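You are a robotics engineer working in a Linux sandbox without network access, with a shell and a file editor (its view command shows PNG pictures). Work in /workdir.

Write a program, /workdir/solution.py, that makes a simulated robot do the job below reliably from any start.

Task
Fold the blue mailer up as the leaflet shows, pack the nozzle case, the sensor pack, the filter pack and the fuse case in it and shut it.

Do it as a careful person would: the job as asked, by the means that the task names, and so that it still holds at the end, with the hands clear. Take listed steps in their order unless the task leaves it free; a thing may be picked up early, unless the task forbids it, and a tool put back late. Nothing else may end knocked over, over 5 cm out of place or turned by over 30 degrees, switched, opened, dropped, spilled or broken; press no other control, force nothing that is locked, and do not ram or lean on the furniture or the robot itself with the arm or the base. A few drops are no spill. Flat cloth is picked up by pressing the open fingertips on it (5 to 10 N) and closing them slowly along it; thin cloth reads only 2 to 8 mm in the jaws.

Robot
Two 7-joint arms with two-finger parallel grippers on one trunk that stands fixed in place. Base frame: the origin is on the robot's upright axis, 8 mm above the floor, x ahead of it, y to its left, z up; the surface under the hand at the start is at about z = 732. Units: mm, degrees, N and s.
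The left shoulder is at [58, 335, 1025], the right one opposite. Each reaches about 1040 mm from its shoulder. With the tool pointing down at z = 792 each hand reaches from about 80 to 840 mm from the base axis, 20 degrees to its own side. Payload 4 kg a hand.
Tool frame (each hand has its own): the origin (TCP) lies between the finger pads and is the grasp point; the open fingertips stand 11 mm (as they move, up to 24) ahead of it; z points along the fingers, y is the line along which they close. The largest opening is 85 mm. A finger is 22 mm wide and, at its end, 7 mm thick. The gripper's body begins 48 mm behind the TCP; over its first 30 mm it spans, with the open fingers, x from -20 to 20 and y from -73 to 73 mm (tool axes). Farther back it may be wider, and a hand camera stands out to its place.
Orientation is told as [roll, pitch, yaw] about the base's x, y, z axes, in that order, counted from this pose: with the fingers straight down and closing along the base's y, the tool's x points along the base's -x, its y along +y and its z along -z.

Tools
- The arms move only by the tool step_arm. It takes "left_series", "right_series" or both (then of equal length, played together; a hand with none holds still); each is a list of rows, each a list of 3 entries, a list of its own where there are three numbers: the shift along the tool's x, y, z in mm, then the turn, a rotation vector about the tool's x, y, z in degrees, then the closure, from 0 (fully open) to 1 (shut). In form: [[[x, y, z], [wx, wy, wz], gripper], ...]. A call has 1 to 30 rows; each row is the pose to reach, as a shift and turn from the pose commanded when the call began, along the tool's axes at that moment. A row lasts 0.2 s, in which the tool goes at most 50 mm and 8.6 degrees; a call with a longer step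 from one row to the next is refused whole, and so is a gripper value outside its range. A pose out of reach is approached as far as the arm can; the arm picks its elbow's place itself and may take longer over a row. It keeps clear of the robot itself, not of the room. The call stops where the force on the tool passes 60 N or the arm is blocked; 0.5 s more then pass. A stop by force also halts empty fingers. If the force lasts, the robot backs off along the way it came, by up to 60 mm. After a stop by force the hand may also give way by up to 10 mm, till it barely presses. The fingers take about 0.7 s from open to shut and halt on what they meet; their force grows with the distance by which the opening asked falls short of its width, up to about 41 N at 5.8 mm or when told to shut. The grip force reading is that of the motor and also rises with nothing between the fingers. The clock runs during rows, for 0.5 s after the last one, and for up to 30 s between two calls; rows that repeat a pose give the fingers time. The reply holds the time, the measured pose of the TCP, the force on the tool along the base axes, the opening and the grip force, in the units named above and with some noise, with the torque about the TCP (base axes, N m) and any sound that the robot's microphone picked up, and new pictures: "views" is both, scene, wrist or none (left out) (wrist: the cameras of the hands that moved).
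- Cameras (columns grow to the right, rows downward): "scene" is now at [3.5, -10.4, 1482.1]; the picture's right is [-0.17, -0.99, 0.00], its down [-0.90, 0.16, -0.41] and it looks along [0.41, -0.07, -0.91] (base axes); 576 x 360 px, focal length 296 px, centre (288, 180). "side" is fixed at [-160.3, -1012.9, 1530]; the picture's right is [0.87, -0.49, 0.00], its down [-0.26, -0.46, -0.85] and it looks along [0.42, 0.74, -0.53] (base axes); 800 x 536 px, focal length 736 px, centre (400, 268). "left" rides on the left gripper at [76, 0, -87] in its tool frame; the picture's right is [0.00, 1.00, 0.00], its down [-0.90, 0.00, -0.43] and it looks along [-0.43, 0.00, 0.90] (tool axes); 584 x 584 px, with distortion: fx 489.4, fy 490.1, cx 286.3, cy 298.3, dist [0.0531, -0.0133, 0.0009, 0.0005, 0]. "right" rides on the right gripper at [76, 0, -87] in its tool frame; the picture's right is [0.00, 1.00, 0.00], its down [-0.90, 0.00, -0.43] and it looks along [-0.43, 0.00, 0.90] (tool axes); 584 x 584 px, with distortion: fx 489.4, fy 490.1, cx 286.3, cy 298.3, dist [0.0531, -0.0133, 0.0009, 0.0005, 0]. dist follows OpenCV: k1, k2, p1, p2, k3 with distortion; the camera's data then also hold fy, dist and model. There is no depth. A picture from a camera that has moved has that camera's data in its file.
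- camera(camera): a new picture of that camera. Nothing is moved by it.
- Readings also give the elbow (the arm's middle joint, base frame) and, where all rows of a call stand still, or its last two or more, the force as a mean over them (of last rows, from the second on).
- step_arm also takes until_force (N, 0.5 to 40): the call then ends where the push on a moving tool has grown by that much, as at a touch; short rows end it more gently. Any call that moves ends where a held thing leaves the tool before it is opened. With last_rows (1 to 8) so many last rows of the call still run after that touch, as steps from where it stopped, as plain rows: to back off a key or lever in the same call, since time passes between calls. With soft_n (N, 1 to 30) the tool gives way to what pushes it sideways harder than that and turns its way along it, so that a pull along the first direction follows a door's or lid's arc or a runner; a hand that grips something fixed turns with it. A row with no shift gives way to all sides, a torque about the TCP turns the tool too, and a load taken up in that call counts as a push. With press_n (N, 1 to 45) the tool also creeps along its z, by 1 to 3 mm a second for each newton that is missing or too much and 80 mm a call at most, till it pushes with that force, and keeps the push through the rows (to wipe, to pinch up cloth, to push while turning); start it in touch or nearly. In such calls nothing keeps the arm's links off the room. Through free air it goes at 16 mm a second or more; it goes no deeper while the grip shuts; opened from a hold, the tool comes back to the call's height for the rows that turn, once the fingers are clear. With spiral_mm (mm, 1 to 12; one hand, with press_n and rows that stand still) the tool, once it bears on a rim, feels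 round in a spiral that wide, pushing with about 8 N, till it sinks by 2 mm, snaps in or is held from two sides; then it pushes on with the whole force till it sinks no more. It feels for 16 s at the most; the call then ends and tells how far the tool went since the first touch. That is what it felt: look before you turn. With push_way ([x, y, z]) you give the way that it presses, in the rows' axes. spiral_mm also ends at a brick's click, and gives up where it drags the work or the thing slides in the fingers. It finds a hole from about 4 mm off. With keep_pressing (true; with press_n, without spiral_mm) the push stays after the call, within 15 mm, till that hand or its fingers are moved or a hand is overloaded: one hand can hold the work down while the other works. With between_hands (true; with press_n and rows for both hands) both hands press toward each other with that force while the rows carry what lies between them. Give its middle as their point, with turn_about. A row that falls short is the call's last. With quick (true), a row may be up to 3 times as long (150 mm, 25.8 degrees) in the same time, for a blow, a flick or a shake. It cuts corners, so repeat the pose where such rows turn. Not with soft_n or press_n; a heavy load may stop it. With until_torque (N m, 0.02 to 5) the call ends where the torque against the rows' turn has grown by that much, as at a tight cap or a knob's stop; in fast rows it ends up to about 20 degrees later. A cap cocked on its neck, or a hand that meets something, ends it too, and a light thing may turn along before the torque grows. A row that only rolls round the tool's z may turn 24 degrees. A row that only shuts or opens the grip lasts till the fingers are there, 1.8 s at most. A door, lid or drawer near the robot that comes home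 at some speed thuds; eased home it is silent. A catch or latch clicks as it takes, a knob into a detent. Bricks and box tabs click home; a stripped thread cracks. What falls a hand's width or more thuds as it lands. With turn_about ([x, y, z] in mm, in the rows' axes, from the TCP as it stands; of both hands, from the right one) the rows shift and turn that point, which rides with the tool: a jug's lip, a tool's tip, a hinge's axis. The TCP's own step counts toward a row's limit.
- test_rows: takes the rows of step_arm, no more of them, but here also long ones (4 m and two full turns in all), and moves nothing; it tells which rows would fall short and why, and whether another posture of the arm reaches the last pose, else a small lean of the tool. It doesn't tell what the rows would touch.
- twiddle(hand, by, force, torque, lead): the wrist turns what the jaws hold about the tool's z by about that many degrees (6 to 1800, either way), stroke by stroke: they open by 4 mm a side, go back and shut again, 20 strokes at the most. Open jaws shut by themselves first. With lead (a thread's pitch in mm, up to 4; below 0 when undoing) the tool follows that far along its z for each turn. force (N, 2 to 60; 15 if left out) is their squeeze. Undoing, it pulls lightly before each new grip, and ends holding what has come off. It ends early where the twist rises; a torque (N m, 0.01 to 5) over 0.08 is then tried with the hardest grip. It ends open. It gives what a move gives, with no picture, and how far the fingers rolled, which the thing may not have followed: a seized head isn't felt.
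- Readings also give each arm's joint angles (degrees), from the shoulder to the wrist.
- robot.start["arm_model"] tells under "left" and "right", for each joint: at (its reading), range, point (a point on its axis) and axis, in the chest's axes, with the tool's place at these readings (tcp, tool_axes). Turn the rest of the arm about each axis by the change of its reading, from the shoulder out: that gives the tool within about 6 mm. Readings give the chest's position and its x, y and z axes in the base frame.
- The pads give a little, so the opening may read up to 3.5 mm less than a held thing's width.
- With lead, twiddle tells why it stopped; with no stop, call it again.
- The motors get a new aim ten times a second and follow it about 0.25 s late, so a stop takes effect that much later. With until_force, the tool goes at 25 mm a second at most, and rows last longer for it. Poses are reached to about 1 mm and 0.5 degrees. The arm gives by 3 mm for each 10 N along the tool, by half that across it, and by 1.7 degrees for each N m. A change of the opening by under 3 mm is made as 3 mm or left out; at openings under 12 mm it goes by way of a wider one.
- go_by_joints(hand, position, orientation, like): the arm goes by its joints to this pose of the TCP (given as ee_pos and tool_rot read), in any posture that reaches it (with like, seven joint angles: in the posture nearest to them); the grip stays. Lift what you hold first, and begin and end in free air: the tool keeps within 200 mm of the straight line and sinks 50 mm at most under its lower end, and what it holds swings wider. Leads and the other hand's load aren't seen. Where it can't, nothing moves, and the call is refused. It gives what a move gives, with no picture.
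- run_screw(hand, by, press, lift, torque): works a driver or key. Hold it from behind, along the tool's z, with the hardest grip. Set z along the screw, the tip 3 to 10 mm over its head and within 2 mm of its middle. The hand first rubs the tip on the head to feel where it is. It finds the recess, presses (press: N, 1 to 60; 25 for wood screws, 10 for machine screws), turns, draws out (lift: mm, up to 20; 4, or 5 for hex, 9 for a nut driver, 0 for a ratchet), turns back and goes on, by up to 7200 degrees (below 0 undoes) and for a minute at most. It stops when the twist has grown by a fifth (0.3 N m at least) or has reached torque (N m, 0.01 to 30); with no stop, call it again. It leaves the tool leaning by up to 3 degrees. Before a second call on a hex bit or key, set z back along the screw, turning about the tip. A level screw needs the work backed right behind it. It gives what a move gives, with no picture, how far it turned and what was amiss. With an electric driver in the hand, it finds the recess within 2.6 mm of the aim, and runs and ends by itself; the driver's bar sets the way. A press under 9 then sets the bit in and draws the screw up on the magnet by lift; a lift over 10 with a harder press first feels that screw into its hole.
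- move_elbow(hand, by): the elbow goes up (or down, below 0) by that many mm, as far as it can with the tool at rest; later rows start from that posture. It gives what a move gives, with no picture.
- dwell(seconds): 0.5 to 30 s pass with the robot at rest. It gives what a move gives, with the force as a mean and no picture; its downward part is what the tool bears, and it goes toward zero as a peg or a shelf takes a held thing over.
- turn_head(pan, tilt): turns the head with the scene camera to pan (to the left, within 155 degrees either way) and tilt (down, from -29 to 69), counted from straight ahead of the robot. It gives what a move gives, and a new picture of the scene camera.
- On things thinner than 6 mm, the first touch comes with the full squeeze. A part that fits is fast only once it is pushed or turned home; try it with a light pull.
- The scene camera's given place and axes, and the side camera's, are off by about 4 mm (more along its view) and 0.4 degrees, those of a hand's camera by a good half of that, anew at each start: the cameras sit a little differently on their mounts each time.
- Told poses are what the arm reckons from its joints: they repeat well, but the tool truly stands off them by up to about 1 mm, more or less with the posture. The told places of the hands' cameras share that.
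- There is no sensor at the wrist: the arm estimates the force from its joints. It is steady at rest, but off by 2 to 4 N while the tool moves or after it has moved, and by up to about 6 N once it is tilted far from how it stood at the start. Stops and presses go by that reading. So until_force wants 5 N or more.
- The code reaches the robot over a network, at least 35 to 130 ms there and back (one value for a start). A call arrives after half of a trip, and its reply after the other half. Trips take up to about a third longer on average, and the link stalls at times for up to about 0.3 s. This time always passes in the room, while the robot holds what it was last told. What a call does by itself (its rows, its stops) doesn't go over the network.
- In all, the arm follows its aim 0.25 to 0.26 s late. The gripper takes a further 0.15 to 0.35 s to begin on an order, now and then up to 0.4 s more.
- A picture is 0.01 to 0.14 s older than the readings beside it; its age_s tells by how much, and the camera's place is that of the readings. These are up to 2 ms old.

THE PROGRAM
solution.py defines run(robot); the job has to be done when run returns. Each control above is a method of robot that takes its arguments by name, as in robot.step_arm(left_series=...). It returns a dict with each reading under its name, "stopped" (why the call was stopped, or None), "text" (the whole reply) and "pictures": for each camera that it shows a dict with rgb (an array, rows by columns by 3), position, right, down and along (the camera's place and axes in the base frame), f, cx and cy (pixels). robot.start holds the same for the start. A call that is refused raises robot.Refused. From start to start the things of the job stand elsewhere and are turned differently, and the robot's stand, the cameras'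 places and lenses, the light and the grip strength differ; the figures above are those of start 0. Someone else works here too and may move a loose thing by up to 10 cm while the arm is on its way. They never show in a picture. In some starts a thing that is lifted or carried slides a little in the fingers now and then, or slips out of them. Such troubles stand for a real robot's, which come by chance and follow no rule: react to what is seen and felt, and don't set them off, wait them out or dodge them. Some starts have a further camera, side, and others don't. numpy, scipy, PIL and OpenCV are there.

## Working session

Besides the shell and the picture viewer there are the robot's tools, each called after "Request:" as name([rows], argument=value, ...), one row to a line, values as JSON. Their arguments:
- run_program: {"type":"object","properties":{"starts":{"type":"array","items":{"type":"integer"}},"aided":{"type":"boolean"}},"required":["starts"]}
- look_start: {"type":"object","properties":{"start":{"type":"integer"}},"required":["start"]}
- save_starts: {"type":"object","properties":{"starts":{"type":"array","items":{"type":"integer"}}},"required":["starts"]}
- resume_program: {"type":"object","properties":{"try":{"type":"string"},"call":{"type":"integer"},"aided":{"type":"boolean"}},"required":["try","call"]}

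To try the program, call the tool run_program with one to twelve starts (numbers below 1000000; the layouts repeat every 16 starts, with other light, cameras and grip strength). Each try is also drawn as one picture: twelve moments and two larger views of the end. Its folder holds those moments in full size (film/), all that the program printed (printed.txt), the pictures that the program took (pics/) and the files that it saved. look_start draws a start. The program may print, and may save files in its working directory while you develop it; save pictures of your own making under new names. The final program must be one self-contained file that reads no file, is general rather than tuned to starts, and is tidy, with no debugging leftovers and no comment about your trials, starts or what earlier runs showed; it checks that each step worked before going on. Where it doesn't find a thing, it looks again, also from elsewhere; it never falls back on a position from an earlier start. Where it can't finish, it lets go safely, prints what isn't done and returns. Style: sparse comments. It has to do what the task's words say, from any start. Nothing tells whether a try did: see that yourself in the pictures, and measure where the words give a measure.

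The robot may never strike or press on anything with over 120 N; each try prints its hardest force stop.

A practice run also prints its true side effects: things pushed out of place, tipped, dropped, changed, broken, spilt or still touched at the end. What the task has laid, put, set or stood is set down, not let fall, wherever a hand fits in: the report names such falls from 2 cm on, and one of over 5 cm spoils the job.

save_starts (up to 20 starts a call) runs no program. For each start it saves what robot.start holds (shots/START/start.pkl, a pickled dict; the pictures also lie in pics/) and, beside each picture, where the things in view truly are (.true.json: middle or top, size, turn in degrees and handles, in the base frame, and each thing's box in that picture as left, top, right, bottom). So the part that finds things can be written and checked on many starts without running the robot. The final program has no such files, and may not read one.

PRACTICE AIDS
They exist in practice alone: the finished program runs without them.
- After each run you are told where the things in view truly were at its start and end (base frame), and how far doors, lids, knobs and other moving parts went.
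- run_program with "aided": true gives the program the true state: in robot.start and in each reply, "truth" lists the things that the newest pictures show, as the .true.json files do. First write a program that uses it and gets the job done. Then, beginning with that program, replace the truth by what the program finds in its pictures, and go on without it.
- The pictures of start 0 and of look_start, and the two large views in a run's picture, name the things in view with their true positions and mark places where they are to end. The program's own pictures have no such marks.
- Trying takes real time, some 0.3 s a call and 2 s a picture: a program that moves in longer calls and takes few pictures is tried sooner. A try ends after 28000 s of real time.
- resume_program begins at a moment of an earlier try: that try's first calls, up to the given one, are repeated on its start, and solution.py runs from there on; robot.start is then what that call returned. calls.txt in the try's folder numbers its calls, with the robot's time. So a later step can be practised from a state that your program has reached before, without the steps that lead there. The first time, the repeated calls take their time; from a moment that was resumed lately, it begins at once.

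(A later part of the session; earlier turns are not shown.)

```bash
cd /workdir && sed -n 1,330p p4_job.py
```

```text
HOME_POSTURE = [-35, 20, -25, 100, 10, 62, 0]
NEAR_REACH, FAR_REACH = 272, 700
# Heights of the fingertips: on a pack, carrying it over other packs, over the walls, and clear of the lid.
GRIP_HEIGHT, LOW_LANE, HIGH_LANE, CRUISE = 6, 30, 78, 230
BESIDE = 200
OVERLOOK = Pose([0, -20, 110], grip_axes(-90), 85)
BLANK_MIDDLE = 55


class Bench(Arms):
    """The arms at work on the mailer: what is known of it, and moves in its frame."""

    def __init__(self, robot):
        super().__init__(robot)
        self.state = {**dict.fromkeys(PANELS, 0.), 'x': 0., 'y': 0., 'z': 735., 'yaw': 0.}
        self.casts, self.views, self.packs, self.folds = {}, {}, {}, {}
        self.locked, self.packed = set(), set()
        self.backdrop = np.False_
        self.top = self.taken = self.goal = self.facing = self.front_hand = None

    @property
    def frame(self):
        return mailer_frame(self.state)

    def believe(self, place):
        self.state.update(x=place.origin[0], y=place.origin[1], yaw=place.yaw)

    def at(self, hand):
        return self.frame.get(self.aim[hand])

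    def move(self, hand, poses, speed=200):
        self.go({hand: [self.frame.put(pose) for pose in poses]}, speed)

    def obstacles(self, but=None):
        raised = [corners for corners in panel_corners(self.state) if corners[:, 2].max() > self.state['z'] + 8]
        return raised + [pack.corners() for name, pack in self.packs.items() if name != but]

    def travel(self, hand, pose):
        """Goes straight to a pose, or over the top of the mailer where that is in the way."""
        now, obstacles = self.aim[hand], self.obstacles()
        if all(clearance(now.towards(pose, t, hand), obstacles) > 2 for t in np.linspace(0.05, 1, 20)):
            self.go({hand: [pose]})
        else:
            self.go({hand: [end.raised(self.state['z'] + CRUISE - end.tip[2]) for end in (now, pose)] + [pose]})

    def view(self, camera):
        picture = self.robot.camera(camera=camera)['pictures'][camera]
        cast = self.casts.setdefault(camera, colour_cast(camera, picture['rgb']))
        self.views[camera] = View(camera, picture, cast, np.False_ if camera in HANDS else self.backdrop)
        return self.views[camera]

    def look(self, *searches):
        """Finds the mailer anew. Each search names creases that may have changed, with angles to try."""
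        views = [self.view(camera) for camera in ('scene', *HANDS)]
        found = [fitted(views, self.state, searches)]
        if misfit(views[0], found[0]) > 0.02:
            yaws = self.state['yaw'] + np.arange(-180, 180, 5)
            found.append(fitted(views, best_place(views[0], self.state, yaws), searches))
        self.state = max(found, key=lambda state: support(views, state) + 200 * (state is found[0]))

    def look_again(self):
        before = self.frame
        self.look()
        if np.abs(rectangle(self.frame, 200, 110) - rectangle(before, 200, 110)).max() > 8:
            raise Setback('the mailer has moved')

    def approach(self, hand, pose):
        """Comes to a pose above the work and makes sure that the mailer still lies there."""
        self.move(hand, [pose])
        if misfit(self.view('scene'), self.state) > 0.04:
            self.look_again()

    def packs_in(self, view, wanted=()):
        pads = np.array([aim.tip + aim.R @ (0, sign * (aim.w / 2 + 3), -behind) - view.position
                         for aim in self.aim.values() for sign in (1, -1) for behind in (10, 30)])

        def possible(point):
            ray = point + 16 * Z - view.position
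            on_finger = np.linalg.norm(np.cross(pads, ray), axis=1).min() < 13 * np.linalg.norm(ray)
            return ROOM.read(self.top & ~self.taken, point) and not on_finger

        return find_packs(view, self.state, possible, wanted)

    def inspect(self, *searches):
        """Looks the mailer and the table over with both hands out of the way."""
        self.stand_by()
        self.look(*searches)
        scene = self.views['scene']
        if misfit(scene, self.state) > 0.15:
            raise Setback('the mailer does not look as expected')
        for name, pack in self.packs_in(scene).items():
            label = self.packs.get(name, pack).at(0, 0, 16)
            if name not in self.packs or sampled(scene.table, scene.project(label, self.state)[None, None])[0, 0]:
                self.packs[name] = pack

    def go_home(self, hand):
        self.last = self.robot.go_by_joints(hand=hand, position=[400, -470 * SIDE[hand], 990], orientation=[0, 0, 180],
                                            like=HOME_POSTURE)
        self.aim[hand] = self.measured(hand, self.aim[hand].w)

    def station(self, hand):
        """Above the mailer on the hand's own side, with its camera looking at it."""
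        side = SIDE[hand]
        middle = vec(np.clip(self.state['x'] - 10, 370, 560), np.clip(self.frame.at(0, BLANK_MIDDLE, 0)[1], -130, 130),
                     self.state['z'])
        return Pose(middle + vec(0, -160 * side, CRUISE), grip_axes(-80 * side, 0, -8 * side), 85)

    def stand_by(self):
        """Takes the hands to their stations, and rights an arm whose wrist or elbow has swung over."""
        self.go({hand: [self.station(hand)] for hand in HANDS})
        for hand in HANDS:
            if np.abs(np.subtract(self.last[hand + '_joint angles'], HOME_POSTURE)[:6]).max() > 70:
                self.go({hand: [self.aim[hand].moved(vec(0, -250 * SIDE[hand], 20))]})
                self.go_home(hand)
                self.go({hand: [self.station(hand)]})
            self.settle(hand)

    def holds(self, hand):
        return self.last[hand + '_grip_width'] > self.aim[hand].w + 1.4

    def lower_pack(self, hand):
        aim = self.aim[hand]
        rows = [self.row(hand, aim.raised(z)) for z in np.linspace(0, self.state['z'] + GRIP_HEIGHT - aim.tip[2], 10)]
        self.last = self.robot.step_arm(**{hand + '_series': rows}, until_force=8)
        self.aim[hand], self.carrier = self.measured(hand, aim.w), None

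    def withdraw(self):
        """Lets go of whatever the hands hold or press, and draws them up."""
        if self.carrier:
            self.lower_pack(self.carrier)
        for hand in sorted(HANDS, key=lambda hand: -self.aim[hand].tip[2]):
            width = min(self.measured(hand).w + 16, 85) if self.holds(hand) else self.aim[hand].w
            for _ in range(3):
                free = self.measured(hand).opened(width)
                rise = np.clip(self.state['z'] + CRUISE - free.tip[2], 0, 110)
                with suppress(Setback, self.robot.Refused):
                    self.go({hand: [free] * 4 + [free.moved((Z - free.R[:, 2]) * rise / 2)]}, 80)
                    break

    def feel(self, hand, pose):
        """Lets the fingertips down on the surface at pose, and tells how high they then stand."""
        self.move(hand, [pose.raised(6)])
        for depth in (4, 7, 10):
            self.move(hand, [pose.raised(-depth)], 25)
            height = self.frame.local(self.measured(hand, pose.w).tip)[2]
            if height > pose.tip[2] - depth + 1.8:
                return height
        raise Setback('the fingers feel no surface')

    def press(self, poses, force):
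        """Presses the fingertips of one or both hands down; the poses are those of the first touch."""
        self.go({hand: [self.frame.put(pose.raised(5))] for hand, pose in poses.items()})
        free = {hand: self.load(hand) for hand in poses}
        depth = dict.fromkeys(poses, 0.4 * force)
        for _ in range(4):
            self.go({hand: [self.frame.put(pose.raised(-depth[hand]))] for hand, pose in poses.items()}, 30)
            missing = {hand: force + free[hand] - self.load(hand) for hand in poses}
            if max(missing.values()) < 4:
                return
            depth = {hand: depth[hand] + min(6, 0.4 * missing[hand]) for hand in poses}
        raise Setback('the fingers find nothing to press on')

    def hold(self, hand, pose, force=38):
        self.approach(hand, pose.raised(80))
        self.press({hand: pose}, force)
        self.look_again()


class Handling(Bench):
    """Finds, grips and carries the packs."""

    def sight(self, camera, name):
        seen = self.packs_in(self.view(camera), [name])
        self.packs.update(seen)
        return name in seen

    def hand_for(self, name):
        return 'left' if self.packs[name].origin[1] > 0 else 'right'

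    def search(self, name, first='left'):
        """Looks for a pack round the mailer, in it and over both ends of the table."""
        self.stand_by()
        self.look()
        for hand in (first, OTHER[first]):
            side, station = SIDE[hand], self.station(hand)
            outward = [Pose([x, -y * side, self.state['z'] + 270], grip_axes(90 * side), 85)
                       for x, y in ((400, 250), (560, 280), (460, 460))]
            inside = [self.frame.put(OVERLOOK)] if len(self.locked) == 2 else []
            for pose in [station] + inside + outward:
                self.travel(hand, pose)
                if self.sight(hand, name):
                    return self.travel(hand, station)
            self.travel(hand, station)
        if not self.sight('scene', name):
            raise Setback(f'the {name} is nowhere to be seen')

    def grasp(self, name):
        """Open jaws round a pack, if they fit then as it is to be packed, and its width between them."""
        pack, hand, obstacles = self.packs[name], self.hand_for(name), self.obstacles(but=name)
        side, leaflet = SIDE[hand], np.minimum(ROOM.distances(self.taken), 50)
        away = pack.origin[:2] - SHOULDER * (1, -side)
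        lean = np.interp(np.linalg.norm(away), [NEAR_REACH - 135, NEAR_REACH, FAR_REACH, FAR_REACH + 135], [-27, 0, 0, 30])
        # The wrist cannot turn its camera through the bearing of its own shoulder.
        shoulder = np.degrees(np.arctan2(away[1] * side, -away[0])) % 360
        for lengthwise, gap in itertools.product((SPOTS[name][1], not SPOTS[name][1]), (16, 7)):
            turns = wrapped(-side * pack.yaw + 90 * lengthwise + 45, 180) - 45 + vec(0, -180, 180)
            poses = [Pose(pack.at(0, 0, GRIP_HEIGHT - CARD / 2), grip_axes(-side * b), min(pack.size[1 - lengthwise] + gap, 85))
                     for b in turns if max(shoulder - 340, -205) < b < min(shoulder - 25, 140)]
            for pose in sorted(poses, key=lambda pose: -ROOM.read(leaflet, pose.tip + 80 * pose.R[:, 0])):
                pose = pose.turned(pose.tip, vec(away[1], -away[0], 0) / np.linalg.norm(away), lean)
                if min(clearance(pose.raised(z), obstacles) for z in (0, 50, 100)) > 2.5:
                    return pose, pack.size[1 - lengthwise]
        return None

    def pull_clear(self, name):
        """Draws a hemmed-in pack away from its neighbours with a fingertip."""
        pack, hand = self.packs[name], self.hand_for(name)
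        away = (pack.origin - edge_points(self.obstacles(but=name))) * (1, 1, 0)
        away = (away / (np.linalg.norm(away, axis=1, keepdims=True) + 5) ** 5).sum(0)
        away *= 40 / np.linalg.norm(away)
        touches = [Pose(pack.at(0, 0, pack.size[2]) + away / 8, grip_axes(b * SIDE[hand]), 0) for b in (180, 90, 0, -90)]
        touch = max(touches[abs(pack.origin[1]) > 200:], key=lambda pose: clearance(pose, self.obstacles(but=name)))
        self.travel(hand, touch.raised(80))
        self.press({hand: self.frame.get(touch)}, 10)
        self.go({hand: [self.aim[hand].moved(away)]}, 30)
        self.go({hand: [self.aim[hand].raised(90)]})
        self.packs[name] = Pack(pack.origin + 0.8 * away, pack.yaw, pack.size)
        self.go({hand: [self.aim[hand].opened(85)] * 4})
        self.sight(hand, name)

    def pick(self, name):
        """Comes down on a pack in stages, looking again at each, and grips it."""
        height, hand = 100, self.hand_for(name)
        for _ in range(10):
            if hand != self.hand_for(name):
                self.travel(hand, self.station(hand))
            before, hand, grasp = self.packs[name], self.hand_for(name), self.grasp(name)
            if grasp is None:
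                self.pull_clear(name)
                height = 100
                continue
            wide, width = grasp
            if not height:
                break
            self.travel(hand, wide.raised(height).opened(85) if height == 100 else wide.raised(height))
            if not self.sight(hand, name):
                self.travel(hand, wide.raised(CRUISE).opened(85))
                if not self.sight(hand, name):
                    self.search(name, hand)
            moved = np.linalg.norm(self.packs[name].origin - before.origin)
            height = 100 if moved > 25 else 0 if height < 100 and moved < 6 else 35
        else:
            raise Setback(f'the fingers cannot get at the {name}')
        self.travel(hand, wide.raised(25))
        self.go({hand: [wide.raised(25)] * 2 + [wide]}, 80)
        self.go({hand: [wide.opened(width - 3)] * 4})
        if not self.holds(hand) or abs(self.measured(hand).w - width) > 3:
            raise Setback(f'the fingers have missed the {name}')
        self.packed.discard(name)
        self.carrier = hand
        return hand, self.aim[hand]

    def carry(self, name, poses, speed=150):
        hand = self.carrier
        try:
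            self.go({hand: poses}, speed)
        finally:
            self.packs[name] = Pack([*self.aim[hand].tip[:2], self.state['z']], self.packs[name].yaw, self.packs[name].size)
            if not self.holds(hand):
                self.carrier = None
        if not self.carrier:
            raise Setback(f'the {name} has slipped out of the fingers')

    def way_out(self, hand):
        """Leads a held pack to just above the open table, over the mailer's walls if need be."""
        now = self.aim[hand]
        low = now.raised(self.state['z'] + LOW_LANE - now.tip[2])
        if not self.state['front'] or abs(now.tip[1] - self.state['y']) > BESIDE - 5:
            return [low]
        beside = low.moved(Y * (self.state['y'] - BESIDE * SIDE[hand] - now.tip[1]))
        return [low.raised(HIGH_LANE - LOW_LANE), beside.raised(HIGH_LANE - LOW_LANE), beside]


class Setup(Handling):
    """Finds everything, makes room and brings the mailer to where both hands can fold it."""

    def survey(self):
        self.backdrop = np.False_
        for hand in HANDS:
            self.go_home(hand)
        for pan, tilt in ((0, 58), (25, 58), (-25, 58), (0, 45)):
            self.robot.turn_head(pan=pan, tilt=tilt)
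            view = self.view('scene')
            self.state = refined([view], best_place(view, self.state, range(0, 360, 6)), {'x': 20, 'y': 20, 'z': 12, 'yaw': 6})
            if misfit(view, self.state) < 0.06:
                break
        else:
            raise Setback('the flat mailer is not in sight')
        mailer = ndimage.binary_dilation(filled(view.card.shape, view.outlines(self.state)), iterations=5)
        self.backdrop = ndimage.binary_dilation(view.card & ~mailer, iterations=3)
        self.calibrate(view)
        self.top, self.taken = table_map(view, self.state)
        self.packs = self.packs_in(view)
        self.inspect()
        for name in PACKS:
            if name not in self.packs:
                self.search(name)
        self.plan_places()

    def calibrate(self, scene):
        """Learns how the cameras sit from views of the blank, and the table's height by touch."""
        views, middle = [scene], np.clip(self.frame.at(0, BLANK_MIDDLE, 0), (400, -110, 0), (530, 110, 2000))
        for bearing, offset in ((-170, (-110, 120, 230)), (0, (60, 120, 230)), (90, (0, 140, 270))):
            self.go({hand: [Pose(middle + offset * vec(1, -side, 1), grip_axes(-bearing * side), 85)]
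                     for hand, side in SIDE.items()})
            self.wait(0.5)
            views += [self.view(hand) for hand in HANDS]
        mounts = {(view.camera, i): (4 if i < 3 else 0.4) * (0.55 if view.camera in HANDS else 1)
                  for view in views for i in range(6)}
        loose, unfixed = {**mounts, 'x': 20, 'y': 20, 'yaw': 5}, dict.fromkeys(mounts, 0.)
        state = refined(views, {**self.state, **unfixed}, {**loose, 'z': 12})
        if max(misfit(view, state) for view in views) > 0.04:
            raise Setback('the views of the blank disagree')
        self.state, heights = state, []
        for hand, pose in self.drag_poses(0).items():
            self.approach(hand, pose.raised(40))
            heights.append(self.feel(hand, pose) - CARD)
            self.approach(hand, pose.raised(40))
```

```bash
cd /workdir && sed -n '331,$p' p4_job.py
```

```text
        self.state = refined(views, {**state, **unfixed, 'z': state['z'] + max(heights)}, loose)

    def plan_places(self):
        """Where the mailer is to lie: sideways on for its long walls, then with its lid to the back."""
        x, y = ROOM.grid[..., 0], ROOM.grid[..., 1]
        edge = x[self.top & (np.abs(y) < 10)].min()
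        leaflet = x[self.taken & (np.abs(y) < 330) & (x > edge + 250)].min(initial=2000)
        yaw = 0 if abs(wrapped(self.state['yaw'])) < 90 else 180
        self.goal = Frame([max(min(460, leaflet - 255), edge + 125), -BLANK_MIDDLE * cosd(yaw), self.state['z']], yaw)
        self.facing = Frame([max(min(445, leaflet - 240), edge + 100), 0, self.state['z']], -90)
        self.front_hand = 'left' if yaw else 'right'

    def at_goal(self, place):
        shift = self.goal.origin - place.origin
        return -14 < shift[0] < 32 and abs(shift[1]) < 35 and abs(wrapped(self.goal.yaw - place.yaw)) < 8

    def stroke(self, place, lost=0):
        """The blank's places along the next drag, away from the leaflet first; lost is the fingers' slip."""
        now, goal = (Frame(frame.at(0, BLANK_MIDDLE, 0), frame.yaw) for frame in (place, self.goal))
        if goal.origin[0] < now.origin[0] - 20:
            goal = Frame([goal.origin[0], *now.origin[1:]], now.yaw)
        elif abs(wrapped(goal.yaw - now.yaw)) > 50:
            goal = now.towards(goal, 0.5)
        length = np.linalg.norm(rectangle(goal, 130, 130) - rectangle(now, 130, 130), axis=1).mean()
        middles = [now.towards(goal, t) for t in np.linspace(0, 1 + lost / length + lost / 100, 9)]
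        return [Frame(middle.at(0, -BLANK_MIDDLE, 0), middle.yaw) for middle in middles]

    def drag_poses(self, angle):
        middle = Frame(self.frame.at(0, BLANK_MIDDLE, 0), angle)
        return {hand: self.frame.get(middle.put(Pose([0, -92 * side, CARD], grip_axes(-70 * side), 85)))
                for hand, side in SIDE.items()}

    def drag_blank(self):
        places = self.stroke(self.frame, 10)
        poses = self.drag_poses((places[0].yaw - places[-1].yaw) / 2)
        self.go({hand: [self.frame.put(pose.raised(40))] for hand, pose in poses.items()})
        self.approach('left', poses['left'].raised(40))
        self.press(poses, 15)
        self.go({hand: [place.put(self.at(hand)) for place in places[1:]] for hand in HANDS}, 30)
        self.go({hand: [self.aim[hand].raised(40)] for hand in HANDS}, 100)
        self.believe(self.stroke(self.frame)[-1])

    def lead_mailer(self):
        """Takes the mailer by its front wall and slides it to its place."""
        hand, start = self.front_hand, self.frame
        grip = Pose([0, -56.5, 28], grip_axes(90 - 90 * SIDE[hand]), 0)
        self.approach(hand, grip.opened(34).raised(70))
        self.move(hand, [grip.opened(w) for w in (34, 24, 18, 14, 10, 6, 0, 0, 0)], 100)
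        if not self.holds(hand):
            raise Setback('the fingers have missed the front wall')
        self.go({hand: [start.towards(self.goal, t).put(grip.raised(0.5)) for t in np.linspace(0.1, 1, 10)]}, 80)
        self.believe(self.goal)
        self.move(hand, [grip.opened(34)] * 4 + [grip.opened(34).raised(80)], 100)

    def work_area(self):
        """The part of the table that the mailer and the hands folding it have yet to sweep over."""
        places = [self.frame]
        while not self.at_goal(places[-1]):
            places += self.stroke(places[-1])
        places += [places[-1].towards(self.facing, t) for t in np.linspace(0, 1, 9)]
        flat = {**dict.fromkeys(PANELS, 0.), 'z': 0}
        return ROOM.cover([corners for place in places for corners in panel_corners(
            {**flat, 'x': place.origin[0], 'y': place.origin[1], 'yaw': place.yaw})])

    def set_aside(self, name, grip):
        """Sets the held pack down on the nearest free spot that is easy to reach."""
        hand, others = self.carrier, [self.packs[other].corners() for other in self.packs.keys() - {name}]
        margins = [ROOM.distances(self.work_area()) - 85, ROOM.distances(ROOM.cover(others)) - 75,
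                   3 * (ROOM.distances(~self.top) - 60), ROOM.distances(self.taken) - 130,
                   170 - np.abs(stretch(hand, ROOM.grid) - 470), 230 - np.abs(ROOM.grid[..., 1] + 300 * SIDE[hand])]
        cost = np.linalg.norm(ROOM.grid - grip.tip[:2], axis=2) - 30 * np.minimum(margins, 0).sum(0)
        spot, bearing = ROOM.grid.reshape(-1, 2)[cost.argmin()], grip.angles(hand)[2]
        down = Pose([*spot, self.state['z'] + GRIP_HEIGHT + 1], turn(Z, np.clip(bearing, -105, 105) - bearing) @ grip.R, grip.w)
        self.carry(name, self.way_out(hand) + [down.raised(LOW_LANE - GRIP_HEIGHT), down], 100)
        self.carrier, free = None, down.opened(min(down.w + 18, 85))
        self.go({hand: [free] * 4 + [free.raised(25), down.raised(110).opened(85)]})
        self.sight(hand, name)

    def make_room(self):
        """Sets aside one pack that is in the way; false if there is none."""
        room = ROOM.distances(self.work_area())
        for name in sorted(self.packs.keys() - self.packed, key=lambda name: -abs(self.packs[name].origin[1])):
            if min(ROOM.read(room, corner) for corner in self.packs[name].corners()) < (1 if len(self.locked) == 2 else 32):
                hand, grip = self.pick(name)
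                self.set_aside(name, grip)
                self.travel(hand, self.station(hand))
                return True
        return False

    def arrange(self):
        for _ in range(15):
            if not self.make_room():
                if self.at_goal(self.frame):
                    return
                if self.state['front'] > 62:
                    self.lead_mailer()
                else:
                    self.drag_blank()
            self.inspect()
        raise Setback('the mailer does not come to its place')


class Walls(Setup):
    """Raises the long walls. The card springs back, so each crease is folded well past its angle."""

    def pry(self, hand, crease, length, squeeze, top):
        """Bears on the edge of a flat panel and lifts it by friction, till a finger fits under it."""
        def edge(inset, z):
            reach = np.sqrt(length ** 2 - z ** 2) - inset
            return crease.finger(crease.point * (1, 1, 0) + reach * crease.out + Z * z * (1 - inset / length), 90)

        self.move(hand, [edge(-7, 0).raised(70)])
        floor = self.feel(hand, edge(-7, 0))
        rises = [z for z in (-1.5, -1.5, -1, 0, 1, 2, 3.5, 6, 9, 14, 20, 27, 35, 45, 60, 80) if z < top] + [top] * 7
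        way = [edge(0, -1.5), edge(squeeze / 2, -1.5)] + [edge(squeeze, z) for z in rises]
        self.move(hand, [pose.raised(floor) for pose in way], 100)
        self.move(hand, [edge(0, top * 0.7), edge(-10, 0).raised(top / 2), edge(-10, 3)], 150)

    def next_fold(self, name, first, wanted):
        """How far to fold a crease, from how far it sprang back the last time."""
        if name in self.folds and self.state[name] > wanted - 30:
            self.folds[name] = min(self.folds[name] + (wanted - self.state[name]) / 0.65, 170)
        else:
            self.folds[name] = first
        return self.folds[name]

    def raise_front(self):
        hand, rest = self.front_hand, self.state['front']
        x = -35 * SIDE[hand]
        crease, fold = Crease([x, -56.5, 1.3], -Y), self.next_fold('front', 149, 85)

        def push(angle):
            slope = np.interp(angle, [15, 45, 70, 120], [90, 65, 62, 72])
            if angle > 62:
                return crease.finger(crease.face(angle, 45), slope)
            return crease.finger(crease.face(angle, np.interp(angle, [15, 45], [54, 57])) - 13.5 * crease.along(slope), slope)

        self.hold(OTHER[hand], Pose([x, 25, 7.5], grip_axes(90, 0, 25), 85))
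        if rest < 15:
            self.pry(hand, crease, 57, 10, 35)
        else:
            self.move(hand, [push(15).moved(vec(0, -12, 70))])
        self.move(hand, [push(15).moved(-9 * Y)] + [push(a) for a in (15, 15, 17, *np.arange(20, fold, 5), fold)], 80)
        self.wait(5)
        self.move(hand, [push(a) for a in np.arange(fold - 10, 64, -15)] + [push(65).moved(vec(0, -30, 70))], 150)
        self.move(OTHER[hand], [self.at(OTHER[hand]).raised(90)])

    def front_is_up(self):
        self.inspect({'front': range(0, 110, 4)})
        return self.state['front'] > 78

    def raise_back(self):
        """The lid meets the holding hand on the way, which sets it back out of the way of later steps."""
        hand, rest = OTHER[self.front_hand], self.state['back']
        crease, fold = Crease([0, 56.5, 1.3], Y), self.next_fold('back', 158, 83)

        def wedge(angle):
            slope = np.interp(angle, [6, 20, 45], [80, 50, 45])
            return crease.finger(crease.face(angle, np.interp(angle, [6, 40, 75], [215, 213, 208]))
                                 - np.interp(angle, [6, 20], [14, 20]) * crease.along(slope), slope)

        def push(angle):
            return crease.finger(crease.face(angle, 52), 45)

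        self.hold(OTHER[hand], Pose([0, -9, 7], grip_axes(-90, 0, -22), 85))
        if rest < 40:
            if rest < 8:
                self.pry(hand, crease, 217, 6, 105)
            else:
                self.move(hand, [wedge(6).moved(vec(0, 20, 150)), wedge(6).moved(20 * Y)])
            self.move(hand, [wedge(a) for a in range(6, 79, 4)], 150)
        else:
            self.move(hand, [push(40).moved(vec(0, 200, 130)), push(40).moved(vec(0, 90, 10)), push(40)])
        self.move(hand, [push(78)], 100)
        self.move(hand, [push(a) for a in (*np.arange(80, fold, 5), fold)], 80)
        self.wait(5)
        self.move(hand, [push(a) for a in np.arange(fold - 20, 64, -15)]
                  + [push(65).moved(vec(0, 70, 30)), push(65).moved(vec(0, 170, 130))], 150)
        self.move(OTHER[hand], [self.at(OTHER[hand]).raised(100)])

    def back_is_up(self):
        self.inspect({'back': range(0, 100, 6), 'lid': range(-42, 13, 6)}, *({ear: range(-54, 1, 6)} for ear in EARS))
        if self.state['back'] > 75:
            self.goal = self.facing
        return self.goal.yaw == self.facing.yaw
```

```bash
cd /workdir && cat p5_sides.py p6_lid.py p9_run.py
```

```text
def across_side(side, pad, lean, w, forward=10):
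    """Jaws astride a side wall; pad is the inner fingertip's distance from the middle and its height."""
    R = turn(Y, side * lean) @ grip_axes(90, 0, -forward)
    tip = vec(side * pad[0], 0, pad[1] + 11 * sind(forward))
    return Pose(tip + vec(side * cosd(lean), 0, -sind(lean)) * w / 2, R, w)


def rolling(side, angle, radius, outer_pad, lean=0, rise=0):
    """The inner finger on a side's inner wall, which points along angle (270 is straight down)."""
    hinge = vec(np.interp(angle, [165, 270], [96, 91.4]), np.interp(angle, [165, 270], [60, 59]) + rise)
    pad = hinge + radius * vec(cosd(angle), sind(angle)) + 1.3 * vec(sind(angle), -cosd(angle))
    return across_side(side, pad, lean, (outer_pad - pad[0]) / cosd(lean))


class Sides(Walls):
    """Turns the ears in and rolls the side walls over them."""

    def fold_ear(self, hand, wall):
        side, back = SIDE[hand], wall == 'back'
        end = 1 if back else -1
        crease = Crease([95 * side, end * (56.5 + 16 * cosd(self.state[wall])), 14], X * side, -Y * end)

        def push(angle):
            R = grip_axes(90 - 90 * side, side * back * np.interp(angle, [60, 120], [45, 0]),
                          np.interp(angle, [20, 80, 140, 165], [0, -15, -15, -22] if back else [0, 0, 0, 8]))
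            return Pose(crease.point + 40 * crease.along(angle) + 13.8 * crease.behind(angle), R, 0)

        first = min(self.state[f'{hand} {wall} ear'], 45) - 25
        beside = push(first).moved(45 * side * X)
        self.move(hand, [beside.raised(100), beside, push(first)])
        self.move(hand, [push(a) for a in range(-75, 166, 15) if a > first], 150)
        self.wait(3)
        self.move(hand, [push(a) for a in range(150, 69, -15)]
                  + [push(60).moved(20 * side * X), push(60).moved(vec(50 * side, 0, 100))], 150)
        self.state[f'{hand} {wall} ear'] = 92

    def fold_ears(self, hand):
        side = SIDE[hand]
        self.hold(OTHER[hand], Pose([-25 * side, -5, 7.5], grip_axes(90 + 90 * side, -25 * side), 0))
        for wall in ('back', 'front'):
            self.fold_ear(hand, wall)
        self.move(OTHER[hand], [self.at(OTHER[hand]).raised(100)])

    def ears_are_in(self, hand):
        ears = [ear for ear in EARS if hand in ear]
        self.inspect(*({ear: range(-54, 61, 6)} for ear in ears))
        for ear in ears:
            angle, plainness = ear_angle([self.views[camera] for camera in HANDS], self.state, ear)
            self.state[ear] = angle if plainness > 0.45 else min(self.state[ear], 60)
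        return min(self.state[ear] for ear in ears) > 85

    def hold_ears(self, hand):
        """Pinches both ears of one end and draws them down, just so far that the long walls stand upright."""
        down = Pose([95 * SIDE[hand], 0, CARD], grip_axes(-90), 0)
        pinch = down.raised(max(0.9 * (88.5 - (self.state['front'] + self.state['back']) / 2), 1))
        self.approach(hand, pinch.opened(40).raised(100))
        self.move(hand, [pinch.opened(40).raised(12), pinch.opened(20).raised(4)] + [pinch.opened(12)] * 2 + [pinch] * 4)
        self.move(hand, [down.raised(-14)], 30)
        self.state.update(front=88, back=88)
        self.look_again()
        if not self.holds(hand):
            raise Setback('the fingers have missed the ears')

    def hold_side(self, hand):
        pinch = Pose([95 * SIDE[hand], 0, 36], grip_axes(90), 0)
        self.approach(hand, pinch.opened(30).raised(70))
        self.move(hand, [pinch.opened(30)] + [pinch] * 4 + [pinch.raised(z) for z in (-3, -6, -9)])
        self.look_again()

    def lift_side(self, hand):
        """Lifts the side's far end, which also breaks in its top crease, then pushes it up and over."""
        side = SIDE[hand]
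        foot, top = Crease([98 * side, 0, 1.3], X * side), Crease([96 * side, 0, 59], X * side)

        def end(x, z, slope=90):
            return foot.finger(vec(x * side, 0, z), slope)

        def wedge(angle):
            stops = [1, 5, 12, 22, 35]
            return foot.finger(foot.face(angle, np.interp(angle, stops, [116, 108, 94, 88, 86])),
                               np.interp(angle, stops, [85, 70, 52, 50, 45]))

        def over(angle):
            return top.finger(top.face(angle, np.interp(angle, [95, 165], [30, 34])), np.interp(angle, [100, 165], [45, 90]))

        self.move(hand, [end(225, 70)])
        floor = self.feel(hand, end(225, 0))
        way = ([(217.5, -1.5), (213.5, -1.5)] + [(210.5, z) for z in (-1.5, -1.5, -1, 0, 1, 2, 3.5, 6, 9, 14)]
               + [(209.5, 20), (207.5, 30), (203, 40), (196, 49), (186, 56, 88)] + [(174, 58, 85)] * 5)
        self.move(hand, [end(*stop).raised(floor) for stop in way], 70)
        self.move(hand, [end(200, 40), end(218, 15), end(224, 3)], 150)
        self.move(hand, [wedge(a).raised(floor + 1.5) for a in (1, 5, 12, 17, 22)], 100)
        self.move(hand, [wedge(a) for a in (28, 35, 42, 48)], 100)
        self.move(hand, [wedge(a) for a in (56, 64, 72, 80, 88)], 100)
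        self.move(hand, [over(a) for a in range(95, 166, 10)], 100)
        self.move(hand, [across_side(side, (63, 67), 0, 0)], 100)
        self.move(hand, [rolling(side, 168, 35, 116)] * 2 + [rolling(side, 180, 41, 112, 8)], 50)

    def gather_side(self, hand):
        """Presses the top crease of a side that has sprung back half rolled up, and gets the jaws astride it."""
        side = SIDE[hand]
        foot, top = Crease([98 * side, 0, 1.3], X * side), Crease([96.5 * side, 0, 59], X * side)

        def astride(angle):
            lean, w = np.interp(angle, [45, 80], [35, 8]), np.interp(angle, [45, 80], [40, 55])
            pad = foot.face(angle, 50) - w * foot.along(-lean)
            return across_side(side, (pad[0] * side, pad[2]), lean, w)

        up = [foot.finger(foot.face(angle, radius), 45) for angle, radius in ((25, 50), (45, 50), (65, 50), (90, 52), (90, 60))]
        over = [top.finger(top.face(slope + 90, 12), slope).raised(-depth)
                for slope, depth in ((45, 0), (60, 2), (75, 6), (100, 11))]
        beside = up[0].moved(40 * foot.out)
        self.move(hand, [beside.raised(90), beside])
        self.move(hand, up, 60)
        self.move(hand, over, 30)
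        self.wait(3)
        self.move(hand, over[::-1] + up[:0:-1], 100)
        self.move(hand, [astride(35).moved(vec(20 * side, 0, 70))] * 2 + [astride(35)])
        self.move(hand, [astride(angle) for angle in range(44, 81, 9)], 60)

    def roll_side(self, hand):
        """Rolls the inner wall against the outer one, wipes it down in a light pinch and seats the tabs."""
        side, self.clicks = SIDE[hand], 0
        self.move(hand, [rolling(side, 195, 42, 104, 8), rolling(side, 210, 44, 101, 4)], 50)
        self.move(hand, [rolling(side, *stop) for stop in ((225, 46, 102), (240, 48, 104, -5), (250, 49, 106, -9))], 25)
        self.wait(2)
        pinch = rolling(side, 270, 49, 105.5, -9, 3.5)
        self.move(hand, [rolling(side, 258, 49, 105.5, -9, 2)] * 3 + [pinch.opened(12.5)] * 5, 25)
        for w, depth in ((12.5, 10), (9.4, 17)):
            if not self.clicks:
                self.move(hand, [self.at(hand).opened(w)] * 3 + [pinch.opened(w).raised(-depth)], 15)
        free, strip = pinch.opened(30).raised(-6), across_side(side, (93, 61), 0, 0, 0)
        self.move(hand, [free] * 5 + [free.raised(66), strip.raised(18)], 100)
        self.press({hand: strip}, 28)
        self.move(hand, [strip.raised(60)])

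    def fold_side(self, hand):
        other = OTHER[hand]
        if other in self.locked:
            self.hold_side(other)
        else:
            self.hold_ears(other)
        if self.state[hand + ' outer'] > 30 and self.state[hand + ' top'] + self.state[hand + ' inner'] > 75:
            self.gather_side(hand)
        else:
            self.lift_side(hand)
        self.roll_side(hand)
        self.state.update({hand + ' outer': 90, hand + ' top': 90, hand + ' inner': 90, 'front': 90, 'back': 89})
        free = self.frame.get(self.measured(other, 0)).opened(30)
        self.move(other, [free] * 5 + [free.raised(90)], 100)

    def side_is_locked(self, hand):
        outer, top, inner = (f'{hand} {part}' for part in ('outer', 'top', 'inner'))
        self.inspect({outer: range(0, 91, 15), top: range(0, 91, 30), inner: range(0, 91, 30)})
        if self.clicks and self.state[outer] > 84:
            self.state.update(dict.fromkeys((outer, top, inner, hand + ' front ear', hand + ' back ear'), 90))
            self.locked.add(hand)
            self.clicks = 0
        return hand in self.locked


LID = Crease([0, 56.5, 58.5], Z, -Y)
LID_DEPTH = 109.3


def lid_grip(x, lid, height, w=0, lean=0):
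    """Jaws astride the lid, this far up from its crease, with the camera on the outer side."""
    return Pose(LID.point + x * X + height * LID.along(lid), turn(X, lid) @ grip_axes(180 * (x < 0), lean), w)


def flap_grip(lid, flap, w, height=124):
    """Jaws astride the bent flap. The wrist leans outwards, which keeps the elbow away from the head."""
    return lid_grip(42, lid, height, w, 26).turned(LID.point + LID_DEPTH * LID.along(lid), X, flap)


def wing_push(side, lid, angle):
    give = np.interp(angle, [0, 40, 110, 150], [0, 5, 5, 0]) * LID.along(lid + 90)
    crease = Crease(LID.point + 87 * side * X + 64 * LID.along(lid) + give, X * side, LID.along(lid + 90))
    R = turn(X, -12) @ grip_axes(90, side * np.interp(angle, [0, 90], [25, 15]),
                                 -np.interp(angle, [0, 90, 150], [0, 5, 12]))
    return Pose(crease.point + np.interp(angle, [0, 60], [33, 36]) * crease.along(angle)
                + np.interp(angle, [0, 45, 90], [12.5, 10, 7]) * crease.behind(angle), R, 0)


def lid_push(lid, inset, lean, w):
    """Jaws astride the flap's crease, the far fingertip on the lid this far from it."""
    R = turn(X, lean) @ grip_axes(0)
    return Pose(LID.face(lid, LID_DEPTH - inset) - w / 2 * LID.behind(lean), R, w)


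class Lid(Sides):
    """Bends the wings and the flap, fills the box and shuts it."""

    def lid_slope(self):
        return self.state['lid'] + self.state['back'] - 90

    def bend_wing(self, hand):
        side, other, lid = SIDE[hand], OTHER[hand], self.lid_slope()
        grip, to_lid = lid_grip(-22 * side, -12, 98), LID.along(lid) - LID.along(-12)
        astride, half, grip = grip.moved(160 * to_lid).opened(55), grip.moved(115 * to_lid), grip.moved(70 * to_lid)
        above = astride.moved(85 * LID.along(-12))
        self.move(hand, [wing_push(side, lid, -25).moved(vec(90 * side, 10, 100))])
        self.approach(other, above)
        self.move(other, [astride, half.opened(30), grip.opened(10), grip, grip, grip])
        if not self.holds(other):
            raise Setback('the fingers have missed the lid')
        self.look({'lid': range(-36, -7, 4), 'flap': (0, 10)})
        lid = self.lid_slope()
        self.move(hand, [wing_push(side, lid, -25).moved(50 * side * X), wing_push(side, lid, -25)])
        self.move(hand, [wing_push(side, lid, a) for a in range(-15, 151, 15)], 80)
        self.wait(2)
        self.move(hand, [wing_push(side, lid, a) for a in range(135, 44, -15)]
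                  + [wing_push(side, lid, 45).moved(vec(70 * side, 0, 100))])
        self.move(other, [grip.opened(20)] * 3 + [half.opened(55), above])
        self.state[hand + ' wing'] = 88

    def wing_is_bent(self, hand):
        self.inspect({hand + ' wing': range(0, 111, 5)})
        return self.state[hand + ' wing'] > 80

    def hold_box(self):
        R = grip_axes(180, -25)
        self.hold('left', Pose(vec(-99.5, -5, 60) + 4 * R[:, 0], R, 60), 35)

    def release_box(self):
        free = self.frame.get(self.measured('left'))
        self.move('left', [free.raised(3), free.raised(70)], 100)

    def bend_flap(self):
        astride = flap_grip(-12, 0, 40).moved(150 * (LID.along(self.lid_slope()) - LID.along(-12)))
        self.hold_box()
        self.move('right', [astride.moved(vec(30, 0, 60)), astride] + [flap_grip(-27, 8, w) for w in (15, 0, 0, 0, 0)])
        self.move('right', [flap_grip(-26 - flap / 8, flap, 0) for flap in range(12, 97, 6)])
        self.wait(2)
        self.move('right', [flap_grip(-36, 80, 10), flap_grip(-32, 60, 20), flap_grip(-27, 45, 40),
                            flap_grip(-27, 45, 40, 190)])
        self.state['flap'] = 50
        self.release_box()

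    def flap_is_bent(self):
        self.inspect({'flap': range(0, 91, 6), 'lid': range(-40, 1, 5)})
        return self.state['flap'] > 38

    def spread_packs(self, hand):
        """Parts the two end packs with the backs of the fingers, to leave room for those in the middle."""
        middle = Pose([4, 4, 9], OVERLOOK.R, 0)
        self.travel(hand, self.frame.put(OVERLOOK))
        self.approach(hand, middle.raised(70))
        self.move(hand, [middle.raised(70)] * 3 + [middle])
        self.move(hand, [middle.opened(w) for w in (20, 30, 38, 46, 52, 58, 58, 58, 58, 45, 45)] + [middle.opened(45).raised(70)])

    def slide(self, hand, name):
        """How far a held pack sits off the middle of the pads, as its label tells."""
        jaws = self.measured(hand)
        seen = labelled_packs(self.views[hand], self.state, jaws.tip[2] - GRIP_HEIGHT - 1)
        return min([(doubt, (pack.origin - jaws.tip) @ jaws.R[:, 0]) for doubt, found, pack in seen
                    if found == name and np.linalg.norm(pack.origin - jaws.tip) < 22], default=(0, 0))[1]

    def pick_squarely(self, name):
        """Grips a pack as it is to go into the box, setting it down elsewhere first if it lies awkwardly."""
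        for _ in range(3):
            hand, grip = self.pick(name)
            if -grip.R[2, 2] > cosd(2) and abs(grip.w - self.packs[name].size[1 - SPOTS[name][1]]) < 5:
                return hand, grip
            self.set_aside(name, grip)
        raise Setback(f'the {name} cannot be gripped squarely')

    def put_in(self, name):
        (x, y), lengthwise = SPOTS[name]
        hand, grip = self.pick_squarely(name)
        lane = [Pose(point, OVERLOOK.R, grip.w) for point in (
            (BESIDE * SIDE[hand], -20, LOW_LANE), (BESIDE * SIDE[hand], -20, HIGH_LANE), (x, -20, HIGH_LANE),
            (x, min(y, 4), HIGH_LANE))]
        try:
            self.look_again()
            self.carry(name, self.way_out(hand) + [self.frame.put(pose) for pose in lane], 200)
            self.look_again()
            slide = self.slide(hand, name)
            down = Pose([x, y + slide, CARD + GRIP_HEIGHT + 0.3], OVERLOOK.R, grip.w)
            over = lane[-1].moved(Y * slide)
            self.carry(name, [self.frame.put(pose) for pose in (over, over.raised(-40), down.raised(22), down.raised(8))], 100)
            self.carry(name, [self.frame.put(down)], 25)
            if self.frame.get(self.measured(hand)).tip[2] > down.tip[2] + 5:
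                raise Setback(f'something lies under the {name}')
        except Setback:
            if self.carrier:
                self.set_aside(name, grip)
            raise
        self.carrier, free = None, grip.w + 8
        self.move(hand, [down.opened(free)] * 4 + [down.opened(free).raised(22), over.opened(free)], 100)
        self.packs[name] = Pack(self.frame.at(x, y, CARD / 2), self.state['yaw'] + 90 * (not lengthwise), self.packs[name].size)
        self.packed.add(name)
        if self.packed == {name for name, (_, lengthwise) in SPOTS.items() if not lengthwise}:
            self.spread_packs(hand)
        self.move(hand, [OVERLOOK] * 2)
        self.look()
        self.packs.update(self.packs_in(self.views[hand], self.packed))
        self.move(hand, [Pose([160 * SIDE[hand], -40, 200], OVERLOOK.R, 85)])

    def lies_inside(self, name):
        """Whether a pack is in the box and leaves room for the wings and the flap."""
        corners = np.array([self.frame.local(corner) for corner in self.packs[name].corners()])
        return np.abs(corners[:, 0]).max() < 85 and corners[:, 1].min() > -48 and corners[:, 1].max() < 58

    def is_packed(self, name):
        self.inspect()
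        self.packed = set(filter(self.lies_inside, self.packed))
        return name in self.packed

    def tuck_flap(self):
        """One finger pushes the lid over while the other bends the flap, so that it passes inside the front wall."""
        first = min(self.lid_slope(), 50)
        start = lid_push(first, 10, -12, 70).moved(12 * LID.behind(first))
        self.move('right', [start.moved(65 * LID.along(-12)), start])
        self.move('right', [lid_push(lid, 10, -12, 70) for lid in np.linspace(first, 50, 10)], 80)
        self.move('right', [lid_push(50, 10, -12, w) for w in (64, 58, 52, 47, 42, 42, 42)])
        way = [(51, 22, 4, 42), (53, 37, 12, 42), (57, 45, 17, 42), (62, 46, 19, 42), (67, 45, 20, 42), (74, 40, 18, 42),
               (79, 36, 12, 50), (83, 34, 5, 60), (86, 32, 0, 64)]
        self.move('right', [lid_push(*stop) for stop in way], 40)
        self.wait(2)
        self.move('right', [self.at('right').raised(50)], 100)
        self.state.update(lid=82, flap=96)
        self.look({'lid': range(-30, 91, 6), 'flap': (45, 60, 100)})

    def shut(self):
        self.hold_box()
        if self.state['lid'] < 68:
            self.tuck_flap()
        if self.state['lid'] < 68:
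            raise Setback('the flap has missed the inside of the front wall')
        top = Pose([0, -35, 58], grip_axes(0), 0)
        self.move('right', [top.raised(55)] * 4)
        self.move('right', [top.raised(5)], 40)
        self.press({'right': top}, 12)
        self.wait(4)
        self.move('right', [top.raised(100)])
        self.state.update(lid=90, flap=90)
        self.release_box()

    def is_shut(self):
        self.inspect({'lid': range(-30, 91, 4), 'flap': (60, 90)})
        return self.state['lid'] + self.state['back'] > 176


class Job(Lid):
    def steps(self):
        """Each step: what it is for, its moves, and the check that tells whether they worked."""
        def each(text, act, check, things):
            return [(text.format(thing), partial(act, thing), partial(check, thing)) for thing in things]

        return [('find the mailer and the packs', self.survey, lambda: self.goal is not None),
                ('raise the front wall', self.raise_front, self.front_is_up),
                ('raise the back wall', self.raise_back, self.back_is_up),
                *each('turn the {} ears in', self.fold_ears, self.ears_are_in, HANDS),
                *each('lock the {} side', self.fold_side, self.side_is_locked, HANDS),
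                *each('bend the {} wing', self.bend_wing, self.wing_is_bent, HANDS),
                ('bend the flap', self.bend_flap, self.flap_is_bent),
                *each('pack the {}', self.put_in, self.is_packed, PACKS),
                ('shut the lid', self.shut, self.is_shut)]

    def guarded(self, action):
        try:
            return action()
        except (Setback, self.robot.Refused) as trouble:
            print('Setback:', trouble)
            self.withdraw()
            return False

    def attempt(self, act, check):
        def arranged_act():
            if self.goal:
                self.arrange()
            act()

        for _ in range(6):
            self.guarded(arranged_act)
            if self.guarded(check):
                return True
        return False


def run(robot):
    job = Job(robot)
    steps = job.steps()
    for i, (_, act, check) in enumerate(steps):
        if not job.attempt(act, check):
            job.withdraw()
            print('Not done:', ', '.join(what for what, _, _ in steps[i:]))
            return
    print('The mailer is folded, packed and shut.')
```

```bash
cd /workdir && cat dev.py | head -150; cat lg.sh l2.sh b.sh
```

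```text
# ---- dev
import pickle, os, json, sys, time
CFG=json.load(open('/workdir/cfg.json'))
NAMES={'front wall':'front','back wall':'back','lid':'lid','tuck flap':'flap'}
for _h in HANDS: NAMES.update({_h+' outer wall':_h+' outer',_h+' wall top':_h+' top',_h+' inner wall':_h+' inner',_h+' front ear':_h+' front ear',_h+' back ear':_h+' back ear',_h+' lid wing':_h+' wing'})
def short(n): return ''.join(w[0].upper() if w in HANDS else w[0] for w in n.split()) if ' ' in n else n
class Spy:
    def __init__(s,robot,n): s.r,s.n,s.start,s.Refused,s.T,s.fresh=robot,n,robot.start,robot.Refused,{},{}; s.eat(robot.start)
    def eat(s,o):
        s.fresh={t['name'].replace('blue mailer ',''):t for t in o.get('truth') or []}
        for n in ('blue mailer',*PACKS):
            if n in s.fresh and n in s.T and np.linalg.norm(vec(*s.fresh[n]['centre'])-s.T[n]['centre'])>12: log('    ~~',s.n,n,I(s.T[n]['centre']),'->',I(s.fresh[n]['centre']),'tilt',s.fresh[n]['tilt'])
        s.T.update(s.fresh)
    def __getattr__(s,k):
        def f(**kw):
            o=getattr(s.r,k)(**kw); s.n+=1; s.eat(o)
            if k!='camera':
                for l in o['text'].split('\n'):
                    if not (l.startswith(('left_','right_','clock','chest','head pan','camera','picture')) or 'joints allow' in l or 'hardest press' in l or not l.strip()): log('    >>',s.n,l[:230])
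            return o
        return f
LOG=open('log.txt','w')
def log(*a): print(*a,file=LOG,flush=True)
def I(v,d=0): return ','.join('%.*f'%(d,x) for x in v)
class Dev(Job):
    def angs(s): return ' '.join('%s=%.0f'%(short(NAMES[n]),v['now']) for n,v in sorted(s.robot.fresh.items()) if 'now' in v and abs(v['now'])>.6)
    def caller(s):
        f=sys._getframe(2); o=[]
        while f and f.f_code.co_name not in('attempt','run','<lambda>'):
            if f.f_code.co_name not in('move','go'): o.append("%s:%d"%(f.f_code.co_name,f.f_lineno-f.f_code.co_firstlineno))
            f=f.f_back
        return o[0]
    def note(s,hands,tag):
        o='%d t%.0f %s'%(s.robot.n,s.last['clock'],tag); F=s.frame
        for h in hands: m=s.measured(h); o+=' |%s %s w%.1f F%s'%(h[0],I(F.local(m.tip),1),m.w,I(F.R.T@s.last[h+'_wrist_force']))
        m=s.robot.fresh.get('blue mailer')
        if m: o+=' M%s y%.0f%s'%(I(F.local(vec(*m['centre']))[:2]),wrapped(m['yaw']-F.yaw),' TILT%d'%m['tilt'] if m['tilt'] else '')
        log(o,s.angs())
        for h in hands:
            if np.hypot(*s.last[h+'_elbow'][:2])<230: log('    >> ELBOW',s.robot.n,h,I(s.last[h+'_elbow']))
    def go(s,ways,speed=200):
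        try: super().go(ways,speed)
        finally: s.note(ways,s.caller())
    def wait(s,t): super().wait(t); s.note(HANDS,'wait'); log('  joints',*[I(s.last[h+'_joint angles'])+' e'+I(s.last[h+'_elbow']) for h in HANDS])
    def go_home(s,h): j=I(s.last[h+'_joint angles']); super().go_home(h); log('  HOME',h,j,'->',I(s.last[h+'_joint angles']))
    def stand_by(s): super().stand_by(); log('  joints',*[I(s.last[h+'_joint angles']) for h in HANDS])
    def look(s,*a,**k):
        before=dict(s.state); t0=time.process_time()
        try: return super().look(*a,**k)
        finally:
            T=s.robot.T; m=T.get('blue mailer'); F=s.frame
            log('  LOOK',s.robot.n,I(F.origin,1),'%.1f'%F.yaw,'err %s %.1f'%(I(F.local(vec(*m['centre']))-Z*1.4,1),wrapped(m['yaw']-F.yaw)) if m else '','mis',I([misfit(v,s.state) for v in s.views.values()],3),
                ' '.join('%s=%.0f/%.0f'%(short(k),s.state[k],T.get(n,{}).get('now',np.nan)) for n,k in NAMES.items() if abs(s.state[k])>1 or abs(T.get(n,{}).get('now',0))>1),'%.1fs'%(time.process_time()-t0))
            os.makedirs('looks',exist_ok=True); pickle.dump((before,s.state,s.casts,T),open('looks/%03d.pkl'%s.robot.n,'wb'))
    def packs_in(s,view,wanted=()):
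        r=super().packs_in(view,wanted); T=s.robot.T
        if wanted or len(r)<4-len(s.packed): log('  SEE',s.robot.n,view.camera[0],*['%s %s e%s'%(n[:3],I(p.origin[:2]),I(p.origin[:2]-T[n]['centre'][:2]) if n in T else '') for n,p in r.items()],*['MISSED '+n for n in wanted if n not in r])
        return r
    def slide(s,hand,name):
        r=super().slide(hand,name); m=s.measured(hand); t=s.robot.T.get(name)
        log('  SLIDE %.1f'%r,*([I((vec(*t['centre'])-m.tip)@m.R,1),'tilt',t['tilt']] if t else [])); return r
def run(robot):
    global print
    import builtins
    def print(*a,**k):
        builtins.print(*a,**k)
        if not k: log('!!',*a)
    saved=pickle.load(open('/workdir/'+CFG['resume'],'rb')) if robot.start['clock']>1 else None
    job=Dev(Spy(robot,saved['n'] if saved else 0))
    def enc(v):
        if isinstance(v,Pack): return ('Pack',v.origin,v.yaw,v.size)
        if isinstance(v,Frame): return ('Frame',v.origin,v.yaw)
        if isinstance(v,Pose): return ('Pose',v.tip,v.R,v.w)
        return {k:enc(x) for k,x in v.items()} if isinstance(v,dict) else v
    def dec(v):
        if isinstance(v,tuple) and v and isinstance(v[0],str) and v[0] in('Frame','Pose','Pack'): return globals()[v[0]](*v[1:])
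        return {k:dec(x) for k,x in v.items()} if isinstance(v,dict) else v
    if saved: job.__dict__.update(dec(saved['job'])); job.robot.T={**saved['T'],**job.robot.T}
    def save(i): log('== SAVED %d call %d'%(i,job.robot.n)); pickle.dump(dict(i=i,n=job.robot.n,T=job.robot.T,job=enc({k:v for k,v in job.__dict__.items() if k not in('robot','last','views') and not callable(v)})),open('cp%d.pkl'%i,'wb'))
    if os.path.exists('/workdir/exp.py'): exec(open('/workdir/exp.py').read(),{**globals(),'job':job,'s':job,'save':save}); return
    done=[]
    for i,(what,step,check) in enumerate(job.steps()):
        if saved and i<saved['i']+CFG.get('shift',0): continue
        if i>0:
            Arms.wait(job,.5); log('== CHECKPOINT %d call %d: %s'%(i,job.robot.n,what))
            pickle.dump(dict(i=i,n=job.robot.n,T=job.robot.T,job=enc({k:v for k,v in job.__dict__.items() if k not in('robot','last','views')})),open('cp%d.pkl'%i,'wb'))
        if i>=CFG.get('stop',99): break
        n=[0]
        def counted(): n[0]+=1; return step()
        ok=job.attempt(counted,check); done.append('%d:%d@%d'%(i,n[0],job.robot.n+1))
        if not ok: print('FAILED',what); break
    else:
        Arms.wait(job,.5); pickle.dump(dict(i=i+1,n=job.robot.n,T=job.robot.T,job=enc({k:v for k,v in job.__dict__.items() if k not in('robot','last','views')})),open('cp%d.pkl'%(i+1),'wb'))
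    print('tries',*done)
#!/bin/bash
# lg.sh run from to : log lines of calls from..to
awk -v a=$2 -v b=$3 '/^[0-9]+ t/{n=$1} n>=a&&n<=b' /workdir/runs/$1/log.txt | grep -v joints | sed 's/<[a-z_]*:[0-9]*//' | cut -c1-${4:-200}
#!/bin/bash
# like lg.sh, without the side creases
./lg.sh $1 ${2:-0} ${3:-9999} 400 | sed -E 's/ (L|R)(fe|be|i|o|t)=[-0-9/]+//g; s/ (front|back)=(89|90|91)( |$)/ /g; s/ (front|back)=(89|90|91)( |$)/ /g' | cut -c1-${4:-170}
#!/bin/bash
# usage: b.sh [stop] [resume checkpoint]
cd /workdir; echo "{\"stop\": ${1:-99}, \"resume\": \"$2\", \"shift\": ${3:-0}}" > cfg.json
cat p[1-9]*.py dev.py > solution.py; python3 -m py_compile solution.py
```

```bash
cd /workdir && ./l2.sh runs/073_start4 468 492 260; echo; ./l2.sh runs/073_start1 455 478 260; echo;  grep -n "tries" runs/073_start2/printed.txt
```

```text
1:tries 0:1@33 1:1@119 2:1@143 3:1@174 4:1@196 5:1@234 6:1@267 7:1@284 8:1@301 9:1@319 10:1@347 11:1@384 12:1@412 13:1@440 14:1@473awk: fatal: cannot open file `/workdir/runs/runs/073_start4/log.txt' for reading: No such file or directory
awk: fatal: cannot open file `/workdir/runs/runs/073_start1/log.txt' for reading: No such file or directory
```

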